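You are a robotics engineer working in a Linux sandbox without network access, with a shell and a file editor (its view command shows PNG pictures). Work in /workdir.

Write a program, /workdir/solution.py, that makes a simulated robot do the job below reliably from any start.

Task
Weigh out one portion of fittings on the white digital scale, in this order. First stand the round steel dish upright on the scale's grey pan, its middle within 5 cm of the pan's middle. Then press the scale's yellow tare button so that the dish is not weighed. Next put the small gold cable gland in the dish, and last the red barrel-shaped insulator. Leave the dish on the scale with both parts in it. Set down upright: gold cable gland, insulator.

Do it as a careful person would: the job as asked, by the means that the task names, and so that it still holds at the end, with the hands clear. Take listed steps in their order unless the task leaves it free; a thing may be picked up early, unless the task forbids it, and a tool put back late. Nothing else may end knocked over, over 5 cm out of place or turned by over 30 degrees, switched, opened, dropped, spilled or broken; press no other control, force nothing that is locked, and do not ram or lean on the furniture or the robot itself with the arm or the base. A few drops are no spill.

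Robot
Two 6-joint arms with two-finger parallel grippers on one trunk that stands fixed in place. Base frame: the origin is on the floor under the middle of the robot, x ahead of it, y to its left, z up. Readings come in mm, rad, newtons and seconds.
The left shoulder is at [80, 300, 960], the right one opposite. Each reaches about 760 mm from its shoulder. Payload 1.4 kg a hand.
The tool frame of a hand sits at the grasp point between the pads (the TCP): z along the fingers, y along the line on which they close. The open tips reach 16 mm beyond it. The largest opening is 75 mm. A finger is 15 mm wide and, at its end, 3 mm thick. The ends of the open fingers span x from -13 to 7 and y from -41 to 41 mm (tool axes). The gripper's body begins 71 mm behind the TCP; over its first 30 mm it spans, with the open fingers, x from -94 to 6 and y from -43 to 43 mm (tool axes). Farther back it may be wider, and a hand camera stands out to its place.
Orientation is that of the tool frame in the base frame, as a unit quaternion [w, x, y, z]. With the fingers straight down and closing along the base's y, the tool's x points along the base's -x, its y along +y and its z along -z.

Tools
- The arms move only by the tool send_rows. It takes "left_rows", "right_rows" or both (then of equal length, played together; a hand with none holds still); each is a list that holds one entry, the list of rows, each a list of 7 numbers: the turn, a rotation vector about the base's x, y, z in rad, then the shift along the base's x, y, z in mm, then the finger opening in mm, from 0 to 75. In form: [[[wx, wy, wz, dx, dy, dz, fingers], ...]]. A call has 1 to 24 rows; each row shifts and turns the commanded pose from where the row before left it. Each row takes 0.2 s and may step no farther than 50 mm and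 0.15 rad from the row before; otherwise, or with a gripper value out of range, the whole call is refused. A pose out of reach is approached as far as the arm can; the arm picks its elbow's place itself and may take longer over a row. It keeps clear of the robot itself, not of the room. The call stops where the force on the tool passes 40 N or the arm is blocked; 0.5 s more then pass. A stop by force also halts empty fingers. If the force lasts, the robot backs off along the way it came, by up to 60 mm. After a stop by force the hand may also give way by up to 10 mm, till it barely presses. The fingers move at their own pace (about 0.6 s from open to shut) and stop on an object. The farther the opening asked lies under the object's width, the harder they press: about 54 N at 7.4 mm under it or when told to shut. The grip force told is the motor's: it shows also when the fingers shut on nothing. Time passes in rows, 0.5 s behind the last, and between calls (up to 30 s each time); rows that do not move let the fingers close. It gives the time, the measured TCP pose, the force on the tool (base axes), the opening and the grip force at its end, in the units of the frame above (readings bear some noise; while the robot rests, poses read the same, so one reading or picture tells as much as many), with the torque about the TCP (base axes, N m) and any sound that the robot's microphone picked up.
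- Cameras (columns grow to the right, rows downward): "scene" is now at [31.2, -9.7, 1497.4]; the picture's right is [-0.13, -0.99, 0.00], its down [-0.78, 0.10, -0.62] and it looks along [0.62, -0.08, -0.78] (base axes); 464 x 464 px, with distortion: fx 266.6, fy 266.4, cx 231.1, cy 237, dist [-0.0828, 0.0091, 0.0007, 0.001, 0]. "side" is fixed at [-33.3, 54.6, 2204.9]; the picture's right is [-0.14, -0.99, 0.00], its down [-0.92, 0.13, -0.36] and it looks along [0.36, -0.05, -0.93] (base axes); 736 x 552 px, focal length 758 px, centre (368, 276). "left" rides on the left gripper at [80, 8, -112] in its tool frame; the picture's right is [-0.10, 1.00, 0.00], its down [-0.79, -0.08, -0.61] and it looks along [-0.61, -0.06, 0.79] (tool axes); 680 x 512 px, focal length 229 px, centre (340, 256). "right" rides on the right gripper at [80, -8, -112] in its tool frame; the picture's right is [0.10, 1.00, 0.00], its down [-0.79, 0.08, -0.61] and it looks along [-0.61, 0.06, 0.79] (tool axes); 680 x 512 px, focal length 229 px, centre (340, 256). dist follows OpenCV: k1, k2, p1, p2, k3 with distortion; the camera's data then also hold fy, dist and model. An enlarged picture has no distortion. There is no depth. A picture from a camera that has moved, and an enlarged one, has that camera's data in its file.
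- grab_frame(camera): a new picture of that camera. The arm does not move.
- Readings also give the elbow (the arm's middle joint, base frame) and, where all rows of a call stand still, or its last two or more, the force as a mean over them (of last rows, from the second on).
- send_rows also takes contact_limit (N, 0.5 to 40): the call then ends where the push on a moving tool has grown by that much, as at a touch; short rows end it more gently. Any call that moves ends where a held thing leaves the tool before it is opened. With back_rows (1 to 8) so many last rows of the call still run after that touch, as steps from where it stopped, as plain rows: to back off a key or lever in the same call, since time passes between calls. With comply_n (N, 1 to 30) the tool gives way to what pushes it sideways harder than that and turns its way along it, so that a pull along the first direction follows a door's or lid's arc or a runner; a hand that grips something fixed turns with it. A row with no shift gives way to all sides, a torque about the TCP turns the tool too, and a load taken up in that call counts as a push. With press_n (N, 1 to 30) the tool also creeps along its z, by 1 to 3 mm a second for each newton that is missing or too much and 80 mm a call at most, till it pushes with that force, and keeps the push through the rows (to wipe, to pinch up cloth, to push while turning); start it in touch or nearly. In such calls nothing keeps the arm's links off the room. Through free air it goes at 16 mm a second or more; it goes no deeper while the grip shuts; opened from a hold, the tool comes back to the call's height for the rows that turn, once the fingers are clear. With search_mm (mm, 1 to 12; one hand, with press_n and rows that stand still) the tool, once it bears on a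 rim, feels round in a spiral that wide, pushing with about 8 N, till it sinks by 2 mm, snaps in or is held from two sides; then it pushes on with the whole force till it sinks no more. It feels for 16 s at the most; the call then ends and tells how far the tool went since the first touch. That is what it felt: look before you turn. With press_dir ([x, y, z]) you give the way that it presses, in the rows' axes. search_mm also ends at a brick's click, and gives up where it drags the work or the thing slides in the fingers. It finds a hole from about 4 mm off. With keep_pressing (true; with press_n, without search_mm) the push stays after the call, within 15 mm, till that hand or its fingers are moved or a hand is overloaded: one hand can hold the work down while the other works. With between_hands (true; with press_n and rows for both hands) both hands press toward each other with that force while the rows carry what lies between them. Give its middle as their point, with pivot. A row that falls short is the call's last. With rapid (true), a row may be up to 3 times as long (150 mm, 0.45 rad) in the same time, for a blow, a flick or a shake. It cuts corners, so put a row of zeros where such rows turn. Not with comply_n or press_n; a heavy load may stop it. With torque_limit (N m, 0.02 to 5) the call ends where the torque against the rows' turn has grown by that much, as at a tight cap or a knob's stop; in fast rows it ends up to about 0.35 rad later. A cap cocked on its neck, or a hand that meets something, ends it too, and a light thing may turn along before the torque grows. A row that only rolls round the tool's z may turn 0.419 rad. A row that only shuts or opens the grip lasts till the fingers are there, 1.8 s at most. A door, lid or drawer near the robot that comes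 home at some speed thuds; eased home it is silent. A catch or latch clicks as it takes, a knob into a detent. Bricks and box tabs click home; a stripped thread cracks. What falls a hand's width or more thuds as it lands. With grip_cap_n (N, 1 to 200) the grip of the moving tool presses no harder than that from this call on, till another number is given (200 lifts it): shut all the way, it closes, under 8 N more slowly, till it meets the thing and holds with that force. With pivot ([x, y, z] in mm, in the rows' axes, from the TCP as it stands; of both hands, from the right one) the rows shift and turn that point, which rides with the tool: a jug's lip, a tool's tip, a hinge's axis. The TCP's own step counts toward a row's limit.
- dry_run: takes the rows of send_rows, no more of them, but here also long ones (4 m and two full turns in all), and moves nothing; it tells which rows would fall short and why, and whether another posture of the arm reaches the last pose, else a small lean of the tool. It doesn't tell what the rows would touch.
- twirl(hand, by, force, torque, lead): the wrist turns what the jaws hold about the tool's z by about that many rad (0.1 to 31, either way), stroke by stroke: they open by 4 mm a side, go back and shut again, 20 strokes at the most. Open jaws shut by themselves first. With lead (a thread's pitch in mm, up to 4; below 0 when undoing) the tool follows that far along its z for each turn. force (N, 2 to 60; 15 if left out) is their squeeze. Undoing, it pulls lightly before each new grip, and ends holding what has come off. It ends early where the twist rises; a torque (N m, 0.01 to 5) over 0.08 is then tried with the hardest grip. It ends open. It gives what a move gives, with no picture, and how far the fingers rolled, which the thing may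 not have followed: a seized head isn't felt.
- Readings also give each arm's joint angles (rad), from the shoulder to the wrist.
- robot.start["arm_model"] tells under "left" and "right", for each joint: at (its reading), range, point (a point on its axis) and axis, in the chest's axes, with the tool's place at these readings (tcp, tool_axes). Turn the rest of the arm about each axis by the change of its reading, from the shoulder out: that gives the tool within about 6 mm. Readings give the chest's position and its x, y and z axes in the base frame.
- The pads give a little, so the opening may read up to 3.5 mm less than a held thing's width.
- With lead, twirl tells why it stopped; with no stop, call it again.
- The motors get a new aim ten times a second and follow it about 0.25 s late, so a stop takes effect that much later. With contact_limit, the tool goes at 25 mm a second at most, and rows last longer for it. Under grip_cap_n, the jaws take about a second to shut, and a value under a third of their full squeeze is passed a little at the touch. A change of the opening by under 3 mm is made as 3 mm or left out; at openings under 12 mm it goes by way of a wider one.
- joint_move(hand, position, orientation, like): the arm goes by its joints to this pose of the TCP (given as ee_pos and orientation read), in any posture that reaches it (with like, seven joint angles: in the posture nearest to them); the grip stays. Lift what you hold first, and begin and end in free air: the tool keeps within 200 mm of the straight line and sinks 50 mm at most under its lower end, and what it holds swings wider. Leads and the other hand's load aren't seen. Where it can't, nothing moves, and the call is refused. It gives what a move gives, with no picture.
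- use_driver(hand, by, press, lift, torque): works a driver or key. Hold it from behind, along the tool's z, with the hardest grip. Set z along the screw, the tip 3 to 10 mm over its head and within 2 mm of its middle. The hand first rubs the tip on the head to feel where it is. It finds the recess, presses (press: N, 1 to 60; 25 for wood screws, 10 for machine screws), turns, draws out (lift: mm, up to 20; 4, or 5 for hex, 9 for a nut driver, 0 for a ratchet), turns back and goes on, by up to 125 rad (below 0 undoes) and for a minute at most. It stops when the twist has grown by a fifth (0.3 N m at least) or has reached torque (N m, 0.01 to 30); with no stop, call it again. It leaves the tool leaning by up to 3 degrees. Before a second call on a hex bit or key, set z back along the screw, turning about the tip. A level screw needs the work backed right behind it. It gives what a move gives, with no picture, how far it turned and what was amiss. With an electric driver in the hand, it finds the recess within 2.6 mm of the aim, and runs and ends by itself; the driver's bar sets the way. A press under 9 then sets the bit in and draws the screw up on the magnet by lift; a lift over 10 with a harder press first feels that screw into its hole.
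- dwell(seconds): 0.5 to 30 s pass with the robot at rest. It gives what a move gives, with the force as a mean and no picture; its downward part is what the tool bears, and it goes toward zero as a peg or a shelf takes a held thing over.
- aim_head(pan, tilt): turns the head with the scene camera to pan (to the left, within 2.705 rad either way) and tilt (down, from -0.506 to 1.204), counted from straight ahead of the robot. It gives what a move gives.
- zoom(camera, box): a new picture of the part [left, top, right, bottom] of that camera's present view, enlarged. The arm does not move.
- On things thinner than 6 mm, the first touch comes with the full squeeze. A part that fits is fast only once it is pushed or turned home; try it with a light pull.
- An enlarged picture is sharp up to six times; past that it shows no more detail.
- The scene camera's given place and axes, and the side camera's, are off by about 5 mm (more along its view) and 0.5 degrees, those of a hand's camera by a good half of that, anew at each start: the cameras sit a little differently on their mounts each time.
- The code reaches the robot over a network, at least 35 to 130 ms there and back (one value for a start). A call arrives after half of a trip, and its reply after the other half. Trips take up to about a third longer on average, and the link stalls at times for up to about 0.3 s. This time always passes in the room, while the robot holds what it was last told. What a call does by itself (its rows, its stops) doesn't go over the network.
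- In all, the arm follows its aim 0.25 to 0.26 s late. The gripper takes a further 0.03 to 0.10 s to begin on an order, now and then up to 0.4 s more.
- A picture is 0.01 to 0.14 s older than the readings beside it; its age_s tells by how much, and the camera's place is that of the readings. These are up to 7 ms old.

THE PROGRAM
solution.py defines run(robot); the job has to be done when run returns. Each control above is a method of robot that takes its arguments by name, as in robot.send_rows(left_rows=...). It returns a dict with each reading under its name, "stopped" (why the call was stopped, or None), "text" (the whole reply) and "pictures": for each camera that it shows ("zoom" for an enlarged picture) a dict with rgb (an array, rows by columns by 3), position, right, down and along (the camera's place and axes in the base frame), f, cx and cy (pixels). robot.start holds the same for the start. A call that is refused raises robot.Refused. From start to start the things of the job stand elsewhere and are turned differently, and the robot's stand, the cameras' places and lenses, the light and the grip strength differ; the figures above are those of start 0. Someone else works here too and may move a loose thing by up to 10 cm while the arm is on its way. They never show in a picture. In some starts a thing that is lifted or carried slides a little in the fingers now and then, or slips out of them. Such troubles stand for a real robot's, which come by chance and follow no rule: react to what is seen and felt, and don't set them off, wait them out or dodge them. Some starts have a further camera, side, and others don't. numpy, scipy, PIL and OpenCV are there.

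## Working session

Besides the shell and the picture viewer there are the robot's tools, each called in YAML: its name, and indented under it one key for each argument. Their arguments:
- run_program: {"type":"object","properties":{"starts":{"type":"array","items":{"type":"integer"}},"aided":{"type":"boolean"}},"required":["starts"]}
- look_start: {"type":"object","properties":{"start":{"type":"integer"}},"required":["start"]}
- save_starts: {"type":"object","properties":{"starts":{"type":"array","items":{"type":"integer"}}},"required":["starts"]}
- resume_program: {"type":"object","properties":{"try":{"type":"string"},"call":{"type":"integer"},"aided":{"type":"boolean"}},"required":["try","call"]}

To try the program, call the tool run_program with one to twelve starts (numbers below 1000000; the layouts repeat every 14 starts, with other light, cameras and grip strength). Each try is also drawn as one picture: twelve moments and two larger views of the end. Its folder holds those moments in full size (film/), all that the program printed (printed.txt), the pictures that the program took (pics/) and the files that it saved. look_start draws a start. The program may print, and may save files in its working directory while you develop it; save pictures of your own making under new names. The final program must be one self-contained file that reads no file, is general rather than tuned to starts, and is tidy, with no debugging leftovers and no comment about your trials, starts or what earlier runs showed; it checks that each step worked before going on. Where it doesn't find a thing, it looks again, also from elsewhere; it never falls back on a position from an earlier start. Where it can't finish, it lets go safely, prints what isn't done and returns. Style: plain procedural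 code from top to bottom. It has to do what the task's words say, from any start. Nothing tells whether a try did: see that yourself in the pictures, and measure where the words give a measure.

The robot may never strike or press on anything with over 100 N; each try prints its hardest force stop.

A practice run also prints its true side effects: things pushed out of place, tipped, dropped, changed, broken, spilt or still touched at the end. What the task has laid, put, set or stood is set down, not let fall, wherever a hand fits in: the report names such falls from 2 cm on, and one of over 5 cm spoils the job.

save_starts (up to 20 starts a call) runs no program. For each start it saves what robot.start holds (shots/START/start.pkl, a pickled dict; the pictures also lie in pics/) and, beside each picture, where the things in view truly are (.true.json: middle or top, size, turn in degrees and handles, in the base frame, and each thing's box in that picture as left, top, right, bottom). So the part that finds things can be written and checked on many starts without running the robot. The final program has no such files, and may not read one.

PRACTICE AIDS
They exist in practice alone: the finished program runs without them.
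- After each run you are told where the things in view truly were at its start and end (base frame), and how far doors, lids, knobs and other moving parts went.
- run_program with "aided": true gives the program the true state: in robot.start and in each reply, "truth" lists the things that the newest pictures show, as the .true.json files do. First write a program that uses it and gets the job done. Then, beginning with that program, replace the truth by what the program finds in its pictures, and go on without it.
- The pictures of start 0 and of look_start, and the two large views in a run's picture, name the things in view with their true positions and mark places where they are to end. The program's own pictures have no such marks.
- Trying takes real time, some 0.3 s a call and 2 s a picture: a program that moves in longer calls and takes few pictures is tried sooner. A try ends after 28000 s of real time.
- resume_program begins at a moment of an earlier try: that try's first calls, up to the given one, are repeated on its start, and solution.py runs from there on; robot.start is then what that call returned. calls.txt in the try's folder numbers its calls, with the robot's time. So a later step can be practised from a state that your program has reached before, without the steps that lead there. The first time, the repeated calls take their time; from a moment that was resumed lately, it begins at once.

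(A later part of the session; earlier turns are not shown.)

```bash
cd /workdir && ls -la . src dev runs && cat src/10_head.py src/20_motion.py
```

```text
.:
total 80
drwxr-xr-x  8 agent agent  4096 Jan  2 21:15 .
drwxr-xr-x 22 root  root   4096 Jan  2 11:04 ..
drwxr-xr-x  2 agent agent  4096 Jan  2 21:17 dev
drwxr-xr-x  2 agent agent  4096 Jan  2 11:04 pics
drwxr-xr-x  7 agent agent  4096 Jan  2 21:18 runs
drwxr-xr-x 22 agent agent  4096 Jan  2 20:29 shots
-rw-r--r--  1 agent agent 46296 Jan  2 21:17 solution.py
drwxr-xr-x  2 agent agent  4096 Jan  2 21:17 src
drwxr-xr-x  3 agent agent  4096 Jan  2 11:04 start0

dev:
total 3284
drwxr-xr-x 2 agent agent    4096 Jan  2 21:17 .
drwxr-xr-x 8 agent agent    4096 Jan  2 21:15 ..
-rw-r--r-- 1 agent agent    1960 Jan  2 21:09 ba.py
-rw-r--r-- 1 agent agent     659 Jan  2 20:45 base.py
-rw-r--r-- 1 agent agent     202 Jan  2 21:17 build.sh
-rw-r--r-- 1 agent agent     919 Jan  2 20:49 cam.py
-rw-r--r-- 1 agent agent   64202 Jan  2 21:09 err.pkl
-rw-r--r-- 1 agent agent    1680 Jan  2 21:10 errfit.py
-rw-r--r-- 1 agent agent    4586 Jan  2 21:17 harness.py
-rw-r--r-- 1 agent agent     833 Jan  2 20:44 kin.py
-rw-r--r-- 1 agent agent 1930277 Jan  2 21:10 m1.png
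-rw-r--r-- 1 agent agent 1069991 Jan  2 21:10 m2.png
-rw-r--r-- 1 agent agent     594 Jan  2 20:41 mont.py
-rw-r--r-- 1 agent agent  222149 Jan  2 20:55 obs.pkl
-rw-r--r-- 1 agent agent    5471 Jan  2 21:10 panel.py
-rw-r--r-- 1 agent agent       0 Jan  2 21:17 skip.txt
-rw-r--r-- 1 agent agent     900 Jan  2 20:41 summ.py
-rw-r--r-- 1 agent agent    2037 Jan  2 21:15 testplan.py
-rw-r--r-- 1 agent agent    1662 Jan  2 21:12 tips.py

runs:
total 28
drwxr-xr-x 7 agent agent 4096 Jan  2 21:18 .
drwxr-xr-x 8 agent agent 4096 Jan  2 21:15 ..
drwxr-xr-x 4 agent agent 4096 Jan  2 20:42 002_start1
drwxr-xr-x 4 agent agent 4096 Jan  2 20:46 003_start1
drwxr-xr-x 4 agent agent 4096 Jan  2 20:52 004_start13
drwxr-xr-x 4 agent agent 4096 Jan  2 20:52 004_start3
drwxr-xr-x 4 agent agent 4096 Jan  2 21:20 005_start1

src:
total 64
drwxr-xr-x 2 agent agent  4096 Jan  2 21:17 .
drwxr-xr-x 8 agent agent  4096 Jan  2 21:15 ..
-rw-r--r-- 1 agent agent  6723 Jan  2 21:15 10_head.py
-rw-r--r-- 1 agent agent  4555 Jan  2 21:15 20_motion.py
-rw-r--r-- 1 agent agent  9726 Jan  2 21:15 30_plan.py
-rw-r--r-- 1 agent agent 15640 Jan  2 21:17 40_camera.py
-rw-r--r-- 1 agent agent   676 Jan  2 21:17 50_stub.py
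-rw-r--r-- 1 agent agent  4396 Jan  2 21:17 60_steps.py
"""Weigh out one portion of fittings: dish on the scale, tare, then gland and insulator into the dish.

The scale's front panel is the landmark for everything. The head camera places the things
relative to it, and each hand camera uses it to learn where its hand truly is.
Lengths are in mm. A pose is a pair (position, rotation matrix) in the base frame.
"""
import cv2
import numpy as np
from scipy import ndimage
from scipy.optimize import least_squares
from scipy.spatial import cKDTree
from scipy.spatial.transform import Rotation

UP = np.array([0.0, 0.0, 1.0])
SIDE = {"left": 1, "right": -1}
COUNTER_Z = 860.0

# The arm: the place of its upright axis, its links, and its wrist's middle in tool axes.
ARM_X, ARM_Y, SHOULDER_Z, SHOULDER_OUT = 60.0, 300.0, 960.0, 20.0
UPPER_ARM, FOREARM, FOREARM_KINK, WRIST_LINK = 264.0, 252.2, 0.240, 74.0
WRIST = np.array([-44.0, 0.0, -166.3])
FINGERTIPS = np.array([[6.0, -38.8, 16.0], [6.0, 38.8, 16.0]])
PRESS_POINT = np.array([-4.0, 0.0, 16.0])
OPEN = 75.0

# The scale, from the point of the counter under the middle of its front: x inward, y left, z up.
PAN = np.array([160.0, 0.0, 97.0])
BUTTON = np.array([-11.0, -25.0, 54.0])
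BUTTON_BLOB = np.array([-6.4, -25.0, 54.0])
SCREWS = np.array([[-0.5, y, z] for y in (138.0, -138.0) for z in (19.9, 71.4)])
FRAME_X, FRAME_Y, FRAME_Z = -1.9, (3.0, 138.0), (28.5, 62.5)
SCALE_BOXES = [((0, -150, 0), (300, 150, 82)), ((45, -125, 0), (275, 125, 97)),
               ((-22, -115, 10), (0, -80, 46)), ((-11, -37, 42), (0, -13, 66))]

# The dish, and the parts as stacks of (radius, bottom, top).
RIM_RADIUS, RIM_Z, FLOOR_RADIUS, FLOOR_Z, WALL_FLARE = 73.5, 42.0, 60.0, 14.0, np.radians(20)
PARTS = {
    "gland": {"stack": [(10, 0, 8), (13.2, 8, 14), (12.5, 14, 35)], "radius": 14.0, "height": 35.0,
              "width": (20.0, 29.0), "hold": 25.0, "spread": 32.0},
    "insulator": {"stack": [(18, 0, 7), (19.9, 7, 29), (18, 29, 40)], "radius": 21.0, "height": 40.0,
                  "width": (32.0, 43.0), "hold": 25.0, "spread": 26.0},
}


class Trouble(Exception):
    """A step did not go as planned."""


# ---------------------------------------------------------------- geometry

def turn(vector):
    return Rotation.from_rotvec(vector).as_matrix()


def turn_between(start, end):
    return Rotation.from_matrix(end @ start.T).as_rotvec()


def yaw(angle):
    return turn(np.multiply.outer(angle, UP))


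def level(angle):
    """Level unit vector(s) at this azimuth."""
    return np.stack([np.cos(angle), np.sin(angle), np.zeros_like(angle)], -1)


def leaning(heading, tilt):
    """Tool rotation(s) with the fingers closing level and leaning by tilt from straight down."""
    return yaw(heading) @ turn(np.multiply.outer(np.pi - tilt, [0.0, 1.0, 0.0]))


def grid(*axes):
    return [a.ravel() for a in np.meshgrid(*axes, indexing="ij")]


def on_scale(scale, points):
    return scale[0] + np.asarray(points, float) @ scale[1].T


# ---------------------------------------------------------------- the arm and its errors

def arm_base(hand):
    return np.array([ARM_X, SIDE[hand] * ARM_Y, SHOULDER_Z])


def azimuth(hand, point):
    offset = point - arm_base(hand)
    return np.arctan2(offset[..., 1], offset[..., 0])


def posture(hand, position, rotation):
    """Joint angles for the pose(s), and by how many rad the tightest joint is within its range."""
    wrist = position + rotation @ WRIST - arm_base(hand)
    swing = np.arctan2(wrist[..., 1], wrist[..., 0])
    local = yaw(-swing) @ rotation
    pitch = np.arctan2(local[..., 0, 2], local[..., 2, 2]) % (2 * np.pi)
    sideways = -np.arcsin(np.clip(local[..., 1, 2], -1, 1))
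    roll = np.arctan2(local[..., 1, 0], local[..., 1, 1])
    out = np.hypot(wrist[..., 0], wrist[..., 1]) - SHOULDER_OUT - WRIST_LINK * np.sin(pitch)
    high = wrist[..., 2] - WRIST_LINK * np.cos(pitch)
    bend = np.arccos(np.clip((out ** 2 + high ** 2 - UPPER_ARM ** 2 - FOREARM ** 2)
                             / (2 * UPPER_ARM * FOREARM), -1, 1))
    shoulder = np.arctan2(out, high) - np.arctan2(FOREARM * np.sin(bend), UPPER_ARM + FOREARM * np.cos(bend))
    nod = pitch - shoulder - bend - FOREARM_KINK
    room = np.min([1.6 - abs(swing), shoulder + 0.9, 1.9 - shoulder, bend - 0.27, 2.7 - bend,
                   1.45 - abs(nod), 1.35 - abs(sideways), 1.95 - abs(roll)], 0)
    return np.stack([swing, shoulder, bend, nod, sideways, roll], -1), room


def error_basis(hand, position, rotation):
    """The tool's turn and shift (rows) per joint offset, base shift and tool error (columns)."""
    (swing, shoulder, bend, nod, _, _), _ = posture(hand, position, rotation)
    ahead, across = level(swing), level(swing + np.pi / 2)
    pitch = shoulder + bend + FOREARM_KINK + nod
    top = arm_base(hand) + SHOULDER_OUT * ahead
    elbow = top + UPPER_ARM * (np.sin(shoulder) * ahead + np.cos(shoulder) * UP)
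    wrist = position + rotation @ WRIST
    joints = [(arm_base(hand), UP), (top, across), (elbow, across),
              (wrist - WRIST_LINK * (np.sin(pitch) * ahead + np.cos(pitch) * UP), across),
              (wrist, np.cos(pitch) * ahead - np.sin(pitch) * UP), (wrist, rotation[:, 2])]
    columns = [np.r_[axis, np.cross(axis, position - point)] for point, axis in joints]
    columns += [np.r_[0, 0, 0, axis] for axis in np.r_[np.eye(3), rotation.T]]
    columns += [np.r_[axis, 0, 0, 0] for axis in rotation.T]
    return np.array(columns).T


ERROR_SPREAD = np.array([0.015, 0.012, 0.012, 0.03, 0.03, 0.03] + [7.0] * 3 + [2.0] * 3 + [0.012] * 3)
PLAY = np.array([0.003] * 3 + [0.9] * 3)


def hand_error(job, hand, position, rotation):
    """Turn about the TCP and shift from a pose as read to the true one, by the panel views so far."""
    weight, evidence = np.diag(ERROR_SPREAD ** -2), np.zeros(len(ERROR_SPREAD))
    for basis, error, information in job["views"][hand]:
        weight = weight + basis.T @ information @ basis
        evidence = evidence + basis.T @ information @ error
    return error_basis(hand, position, rotation) @ np.linalg.solve(weight, evidence)


def read_pose(job, hand):
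    w, x, y, z = job["now"][hand + "_orientation"]
    return np.array(job["now"][hand + "_ee_pos"], float), Rotation.from_quat([x, y, z, w]).as_matrix()


def true_pose(job, hand):
    position, rotation = read_pose(job, hand)
    error = hand_error(job, hand, position, rotation)
    return position + error[3:], turn(error[:3]) @ rotation


def as_read(job, hand, position, rotation):
    """What the readings show when the tool truly has this pose."""
    read = position, rotation
    for _ in range(3):
        error = hand_error(job, hand, *read)
        read = position - error[3:], turn(-error[:3]) @ rotation
    return read


# ---------------------------------------------------------------- moving

def within_reach(hand, position, rotation):
    """The pose, drawn in towards the arm's base as far as the arm's length demands."""
    inward = -level(azimuth(hand, position))
    tries = position + np.arange(0, 200, 1.0)[:, None] * inward
    angles, _ = posture(hand, tries, rotation)
    return tries[np.argmax(angles[:, 2] > 0.27)], rotation


def route(hand, start, end, step):
    """Poses from start to end, swinging about the arm's base, with a soft start and stop."""
    base = arm_base(hand)
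    swing = azimuth(hand, start[0]), azimuth(hand, end[0])
    points = [yaw(-a) @ (pose[0] - base) for a, pose in zip(swing, (start, end))]
    first, last = [yaw(-a) @ pose[1] for a, pose in zip(swing, (start, end))]
    twist = turn_between(first, last)
    length = np.linalg.norm(points[1] - points[0]) + abs(swing[1] - swing[0]) * max(points[0][0], points[1][0])
    angle = np.linalg.norm(twist) + abs(swing[1] - swing[0])
    count = int(np.ceil(1.5 * max(length / step, angle / min(0.12, step / 150), 0.1)))
    poses = []
    for t in np.arange(1, count + 1) / count:
        s = t * t * (3 - 2 * t)
        frame = yaw(swing[0] + s * (swing[1] - swing[0]))
        poses.append(within_reach(hand, base + frame @ (points[0] + s * (points[1] - points[0])),
                                  frame @ turn(s * twist) @ first))
    return poses


def play(job, hand, poses, **options):
    """Lead the commanded pose through these poses. Returns why the robot stopped early, or None."""
    rows = []
    for position, rotation in poses:
        shift, twist = position - job["aim"][hand][0], turn_between(job["aim"][hand][1], rotation)
        count = int(np.ceil(max(np.linalg.norm(shift) / 48, np.linalg.norm(twist) / 0.14, 0.1)))
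        rows += [[float(v) for v in np.r_[twist / count, shift / count, job["grip"][hand]]]] * count
        job["aim"][hand] = position, rotation
    for first in range(0, len(rows), 24):
        job["now"] = job["robot"].send_rows(**{hand + "_rows": [rows[first:first + 24]]}, **options)
        if job["now"]["stopped"]:
            job["aim"][hand] = read_pose(job, hand)
            return job["now"]["stopped"]
    return None


def travel(job, hand, *poses, step=35.0):
    """Go through true poses in free air."""
    path = [job["aim"][hand]]
    for pose in poses:
        path += route(hand, path[-1], as_read(job, hand, *pose), step)
    stopped = play(job, hand, path[1:])
    if stopped:
        raise Trouble(f"the {hand} hand was stopped: {stopped}")


def nudge(job, hand, shift, twist=(0, 0, 0), step=10.0, **options):
    """Shift and turn the commanded pose along a straight line."""
    position, rotation = job["aim"][hand]
    count = int(np.ceil(max(np.linalg.norm(shift) / step, np.linalg.norm(twist) / 0.06, 0.1)))
    shares = np.arange(1, count + 1) / count
    return play(job, hand, [(position + s * np.asarray(shift), turn(s * np.asarray(twist)) @ rotation)
                            for s in shares], **options)


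def settle(job, hand, position, rotation, within=1.5):
    """Go straight to a near true pose and work off the lag of the soft joints."""
    target = as_read(job, hand, position, rotation)
    for _ in range(10):
        now = read_pose(job, hand)
        shift, twist = target[0] - now[0], turn_between(now[1], target[1])
        if np.linalg.norm(shift) < within and np.linalg.norm(twist) < 0.012:
            return
        if np.linalg.norm(job["aim"][hand][0] - now[0]) > 25:
            raise Trouble(f"the {hand} hand is held up")
        stopped = nudge(job, hand, shift, twist)
        if stopped:
            raise Trouble(f"the {hand} hand was stopped: {stopped}")


def set_grip(job, hand, opening, **options):
    job["grip"][hand] = opening
    play(job, hand, [job["aim"][hand]] * 4, **options)
    return job["now"][hand + "_finger_gap"]


def rest_pose(hand, outward=0.45):
    heading = SIDE[hand] * outward
    return arm_base(hand) + 260 * level(heading) + 110 * UP, leaning(heading, np.radians(45))


def raised(hand, pose, height):
    return within_reach(hand, np.r_[pose[0][:2], height], pose[1])


def park(job, hand, outward=0.45):
    """Lift the hand and take it out of the head camera's way."""
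    pose = true_pose(job, hand)
    rest = rest_pose(hand, outward)
    if np.linalg.norm(pose[0] - rest[0]) > 25:
        upright = pose[1][2, 2] < -0.9
        travel(job, hand, raised(hand, pose, max(pose[0][2], COUNTER_Z + (95 if upright else 190))), rest)
```

```bash
cd /workdir && cat src/30_plan.py src/50_stub.py src/60_steps.py
```

```text
# ---------------------------------------------------------------- planning

def finger_balls(opening):
    """Balls (x, y, z, radius) in tool axes that outline both fingers."""
    corners = np.array([[5, 1.5, 14.5, 1.5], [-4, 1.5, 14.5, 1.5], [-20, 3, -5, 3], [-52, 5, -35, 5],
                        [-92, 7, -56, 7], [0, 24, -56, 7], [3, 3.5, -10, 3.5], [5, 1.5, 14.5, 1.5],
                        [4, 3, -10, 3], [2, 5, -56, 5]])
    balls = np.concatenate([np.linspace(a, b, 2 + int(np.linalg.norm(a - b) / 9))[1:]
                            for a, b in zip(corners, corners[1:])])
    balls[:, 1] += opening / 2
    return np.concatenate([balls, balls * [1, -1, 1, 1]])


def body_balls(hand):
    """Balls in tool axes that outline the gripper's body, its camera and the wrist."""
    balls = [[x, y, -82, 14] for x in (-80, -44, -8) for y in (-34, 0, 34)]
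    balls += [[-44, 0, z, 36] for z in (-115, -150, -190, -230)]
    balls += [[x, SIDE[hand] * 8, -122, 7] for x in (10, 25, 40, 55, 70)]
    return np.array(balls + [[86, SIDE[hand] * 8, -119, 17]], float)


def box_distance(points, low, high):
    beyond = np.maximum(np.subtract(low, points), np.subtract(points, high))
    return np.linalg.norm(np.maximum(beyond, 0), axis=-1) + np.minimum(beyond.max(-1), 0)


def post_distance(aside, above):
    return np.hypot(np.maximum(aside, 0), np.maximum(above, 0)) + np.minimum(np.maximum(aside, above), 0)


def free_space(job, points, things):
    """Distance from points to the counter, the scale, other clutter and the given things."""
    local = (points - job["scale"][0]) @ job["scale"][1]
    distances = [local[..., 2], post_distance(points[..., 0] - 170, points[..., 2] - 900)]
    distances += [box_distance(local, *box) for box in SCALE_BOXES]
    if job["clutter"] is not None:
        distances.append(post_distance(job["clutter"].query(points[..., :2])[0] - 3, local[..., 2] - 55))
    for name, foot in things.items():
        out, high = np.linalg.norm(points[..., :2] - foot[:2], axis=-1), points[..., 2] - foot[2]
        if name == "dish":
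            wall = np.array([np.sin(WALL_FLARE), np.cos(WALL_FLARE)])
            from_rim = np.stack([out - RIM_RADIUS + 2, high - RIM_Z + 2], -1)
            distances.append(np.linalg.norm(from_rim - np.minimum(from_rim @ wall, 0)[..., None] * wall, axis=-1) - 2)
            distances.append(post_distance(out - FLOOR_RADIUS, high - FLOOR_Z))
        else:
            distances.append(post_distance(out - PARTS[name]["radius"], high - PARTS[name]["height"]))
    return np.min(distances, 0)


def clearance(job, positions, rotations, balls, things):
    points = positions[:, None] + np.einsum("nij,kj->nki", rotations, balls[:, :3])
    return (free_space(job, points, things) - balls[:, 3]).min(1)


def pose_cost(job, hand, positions, rotations, opening, things, taken=None, lift=15.0):
    """How awkward each pose is: near a joint's end or near something. Infinite where it will not do.

    The fingers may touch the thing named by taken."""
    angles, room = posture(hand, positions, rotations)
    room = np.minimum(room, posture(hand, positions + lift * UP, rotations)[1] + 0.02)
    cost = np.full(len(room), np.inf)
    fine = room > 0.05
    if fine.any():
        others = {name: foot for name, foot in things.items() if name != taken}
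        fingers = clearance(job, positions[fine], rotations[fine], finger_balls(opening), others)
        body = clearance(job, positions[fine], rotations[fine], body_balls(hand), things)
        cost[fine] = np.where((fingers > 3) & (body > 4),
                              6 * np.exp(-room[fine] / 0.15) + 12 * np.exp(-fingers / 4) + 10 * np.exp(-body / 7)
                              + 0.5 * angles[fine, 4] ** 2 + 0.1 * angles[fine, 5] ** 2, np.inf)
    return cost


def without(things, name):
    return {other: foot for other, foot in things.items() if other != name}


def rim_grasp(bearing, slant, flip):
    """Tool pose(s) from the dish's foot for a pinch on its wall, with the fingers slanting along the rim."""
    outward = level(bearing)
    up_wall = np.sin(WALL_FLARE) * outward + np.cos(WALL_FLARE) * UP
    closing = flip * (np.cos(WALL_FLARE) * outward - np.sin(WALL_FLARE) * UP)
    rotation = np.stack([np.cross(closing, -up_wall), closing, -up_wall], -1) @ turn([0.0, -slant, 0.0])
    return (RIM_RADIUS - 3) * outward + RIM_Z * UP - 5 * up_wall, rotation, up_wall


def plan_dish(job, feet, penalties, hands=tuple(SIDE)):
    """The best way to take the dish and stand it at one of these feet, or None."""
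    things = job["things"]
    bearings = np.radians(np.arange(0, 360, 7.5))
    which, bearing = grid(np.arange(len(feet)), bearings)
    best = None
    for hand in hands:
        for slant, flip in zip(*grid(np.radians(np.r_[0:45:9, 45:61:3]), [1, -1])):
            offset, rotation, up_wall = rim_grasp(bearings, slant, flip)
            take = pose_cost(job, hand, things["dish"] + offset, rotation, 30, things, "dish", 45)
            if not np.isfinite(take.min()):
                continue
            put_offset, put_rotation, put_wall = rim_grasp(bearing, slant, flip)
            put = penalties[which] + pose_cost(job, hand, feet[which] + put_offset, put_rotation, 20,
                                               without(things, "dish"))
            i, k = take.argmin(), put.argmin()
            cost = take[i] + put[k]
            if np.isfinite(cost) and (best is None or cost < best["cost"]):
                best = {"cost": cost, "hand": hand, "offset": offset[i], "rotation": rotation[i],
                        "up_wall": up_wall[i], "foot": feet[which[k]], "swing": bearing[k] - bearings[i]}
    return best


def pan_spots(job):
    """Places for the dish on the pan. The middle is best, but the parts have to reach the dish too."""
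    middle = on_scale(job["scale"], PAN)
    angle, distance = grid(np.radians(np.arange(0, 360, 20.0)), [12.0, 22.0, 29.0, 35.0])
    feet = np.r_[[middle], middle + distance[:, None] * level(angle)]
    reach = np.min([np.linalg.norm((feet - arm_base(hand))[:, :2], axis=1) for hand in SIDE], 0)
    off = np.linalg.norm(feet - middle, axis=1)
    return feet, (off / 25) ** 2 + 0.15 * np.maximum(reach - 610, 0)


def plan_part(job, name, feet, penalties, hands=tuple(SIDE)):
    """The best way to take an upright part and stand it at one of these feet, or None."""
    things, part = job["things"], PARTS[name]
    grasp = things[name] + part["hold"] * UP
    which, put_aside = grid(np.arange(len(feet)), np.radians(np.arange(-30, 31, 10.0)))
    spots = feet[which] + part["hold"] * UP
    tilts = np.radians(np.r_[0:36:6, 36:65:2])
    best = None
    for hand in hands:
        headings = azimuth(hand, grasp) + np.radians(np.arange(-60, 61, 5.0))
        put_headings = azimuth(hand, spots) + put_aside
        puts = [penalties[which] + pose_cost(job, hand, spots, leaning(put_headings, tilt), 2 * part["radius"] + 8,
                                             without(things, name), lift=10) for tilt in tilts]
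        for tilt, spare in zip(*grid(tilts, [24.0, 12.0])):
            opening = 2 * part["radius"] + spare
            take = pose_cost(job, hand, np.tile(grasp, (len(headings), 1)), leaning(headings, tilt), opening,
                             things, name, 60) + (24 - spare) / 6 + ((tilt - np.radians(42)) / 0.5) ** 2
            for put_tilt, put in zip(tilts, puts):
                mismatch = abs(np.degrees(put_tilt - tilt))
                cost = take.min() + put.min() + 1.5 * mismatch
                if mismatch < 6.5 and np.isfinite(cost) and (best is None or cost < best["cost"]):
                    k = put.argmin()
                    best = {"cost": cost, "hand": hand, "opening": opening, "foot": feet[which[k]],
                            "rotation": leaning(headings[take.argmin()], tilt),
                            "put_rotation": leaning(put_headings[k], put_tilt)}
    return best


def dish_spots(job, name):
    """Places for a part on the dish's floor, apart from the other part or from where that will go."""
    things, part = job["things"], PARTS[name]
    floor = things["dish"] + FLOOR_Z * UP
    angle, share = grid(np.radians(np.arange(0, 360, 20.0)), [0.4, 0.75, 1.0])
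    feet = np.r_[[floor], floor + part["spread"] * share[:, None] * level(angle)]
    other, = set(PARTS) - {name}
    if other in things and np.linalg.norm((things[other] - floor)[:2]) < RIM_RADIUS:
        rival = things[other]
    else:
        hand = min(SIDE, key=lambda h: np.linalg.norm(floor - arm_base(h)))
        rival = floor - PARTS[other]["spread"] * level(azimuth(hand, floor))
    gap = np.linalg.norm((feet - rival)[:, :2], axis=1) - part["radius"] - PARTS[other]["radius"]
    return feet, 12 * np.exp(-gap / 6) + np.linalg.norm(feet - floor, axis=1) / 50


def plan_press(job):
    """The best hand and rotation for pushing the button in with the shut fingertips, or None."""
    inward = job["scale"][1][:, 0]
    aside, tilt = grid(np.radians(np.arange(-20, 21, 5.0)), np.radians(np.arange(48, 69, 2.0)))
    rotations = leaning(np.arctan2(inward[1], inward[0]) + aside, tilt)
    touch = on_scale(job["scale"], BUTTON) - rotations @ PRESS_POINT
    best = None
    for hand in SIDE:
        cost = np.max([pose_cost(job, hand, touch - back * inward, rotations, 0, job["things"], lift=60)
                       for back in (12, 22)], 0) + (aside / 0.3) ** 2 + ((tilt - np.radians(62)) / 0.25) ** 2
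        if np.isfinite(cost.min()) and (best is None or cost.min() < best["cost"]):
            best = {"cost": cost.min(), "hand": hand, "rotation": rotations[cost.argmin()],
                    "position": touch[cost.argmin()]}
    return best


def truth_of(job, name):
    T = {t['name']: t for t in TRUTH.values()}
    key = {'dish': 'steel parts dish', 'gland': 'gold cable gland', 'insulator': 'busbar insulator'}[name]
    S = np.array(T['counting scale pan']['top']) - PAN
    return on_scale(job['scale'], np.r_[T[key]['centre'][:2], T[key]['foot_top_z'][0]] - S)

def survey(job, names):
    for tile in counter_tiles(): head_view(job, tile, 260)
    for name in names:
        job['things'][name] = truth_of(job, name)
        head_view(job, job['things'][name] + 20 * UP, 110 if name == 'dish' else 60)

def look_closely(job, hand, name):
    hand_view(job, hand)
    job['things'][name] = truth_of(job, name)

def transit_height():
    return COUNTER_Z + 185

def touch_down(job, hand):
    for k in range(8):
        nudge(job, hand, [0, 0, -3.0], step=1.5)

def stand_dish(job):
    plan = plan_dish(job, *pan_spots(job))
    hand = plan['hand']
    calibrate(job, hand)
    rotation = plan['rotation']
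    job['grip'][hand] = 30
    above = job['things']['dish'] + plan['offset'] + 60 * UP
    travel(job, hand, raised(hand, true_pose(job, hand), transit_height()), raised(hand, (above, rotation), transit_height()), within_reach(hand, above, rotation))
    look_closely(job, hand, 'dish')
    grasp = job['things']['dish'] + plan['offset']
    settle(job, hand, grasp + 32 * plan['up_wall'], rotation, 3)
    hand_view(job, hand)
    settle(job, hand, grasp, rotation)
    hand_view(job, hand)
    set_grip(job, hand, 0)
    hand_view(job, hand)
    travel(job, hand, (grasp + 30 * UP, rotation), step=10)
    hand_view(job, hand)
    head_view(job, job['things']['dish'] + 60 * UP, 110)
    put = plan['foot'] + yaw(plan['swing']) @ plan['offset']; put_rotation = yaw(plan['swing']) @ rotation
    travel(job, hand, raised(hand, (grasp, rotation), transit_height()), raised(hand, (put, put_rotation), transit_height()), step=20)
    settle(job, hand, put + 12 * UP, put_rotation, 2.5)
    hand_view(job, hand)
    head_view(job, plan['foot'] + 50 * UP, 110)
    touch_down(job, hand)
    head_view(job, plan['foot'] + 50 * UP, 110)
    set_grip(job, hand, 20)
    settle(job, hand, *within_reach(hand, put + 35 * (yaw(plan['swing']) @ plan['up_wall']), put_rotation), 6)
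    park(job, hand)
    survey(job, ['dish'])
    print('zero', shows_zero(job))

def tare(job):
    plan = plan_press(job)
    hand, rotation = plan['hand'], plan['rotation']
    calibrate(job, hand)
    inward = job['scale'][1][:, 0]
    job['grip'][hand] = 0
    near = plan['position'] - 20 * inward
    travel(job, hand, raised(hand, (near - 20 * inward, rotation), transit_height()), (near + 45 * UP, rotation))
    hand_view(job, hand)
    settle(job, hand, near, rotation)
    hand_view(job, hand)
    settle(job, hand, plan['position'] - 5 * inward, rotation)
    hand_view(job, hand)
    for k in range(9):
        nudge(job, hand, 4 * inward, step=2)
        if k % 3 == 2: hand_view(job, hand)
        if job['now'][hand + '_wrist_force'][0] < -28: break
    nudge(job, hand, -(4 * k + 20) * inward)
    hand_view(job, hand)
    park(job, hand)
    print('zero', shows_zero(job))

def put_part(job, name):
    survey(job, [name])
    plan = plan_part(job, name, *dish_spots(job, name))
    hand, rotation = plan['hand'], plan['rotation']
    calibrate(job, hand)
    job['grip'][hand] = plan['opening']
    hold = PARTS[name]['hold'] * UP
    above = job['things'][name] + hold + 55 * UP
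    travel(job, hand, raised(hand, (above, rotation), transit_height()), (above, rotation))
    look_closely(job, hand, name)
    grasp = job['things'][name] + hold
    settle(job, hand, grasp + 25 * UP, rotation, 3)
    hand_view(job, hand)
    settle(job, hand, grasp, rotation)
    hand_view(job, hand)
    set_grip(job, hand, 0)
    hand_view(job, hand)
    travel(job, hand, (grasp + 50 * UP, rotation), step=12)
    hand_view(job, hand)
    put, put_rotation = plan['foot'] + hold, plan['put_rotation']
    travel(job, hand, raised(hand, (grasp, rotation), transit_height()), raised(hand, (put, put_rotation), transit_height()), step=20)
    hand_view(job, hand)
    settle(job, hand, put + 10 * UP, put_rotation, 2.5)
    hand_view(job, hand)
    touch_down(job, hand)
    hand_view(job, hand)
    set_grip(job, hand, job['now'][hand + '_finger_gap'] + 14)
    hand_view(job, hand)
    settle(job, hand, *within_reach(hand, put + 35 * UP, put_rotation), 6)
    park(job, hand)
    survey(job, ['dish', name])
    print('zero', shows_zero(job))

def run(robot):
    job = {"robot": robot, "now": robot.start, "views": {hand: [] for hand in SIDE}, "mount": {},
           "grip": {hand: OPEN for hand in SIDE}, "things": {}, "clutter": None}
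    job["aim"] = {hand: read_pose(job, hand) for hand in SIDE}
    for hand in SIDE:
        park(job, hand)
    aim_head(job, np.array([520.0, 0.0, COUNTER_Z]))
    camera = find_scale(job)
    job['zero'] = display_ink(camera, job['scale'])
    survey(job, ['dish', 'gland', 'insulator'])
    stand_dish(job)
    tare(job)
    put_part(job, 'gland')
    put_part(job, 'insulator')
```

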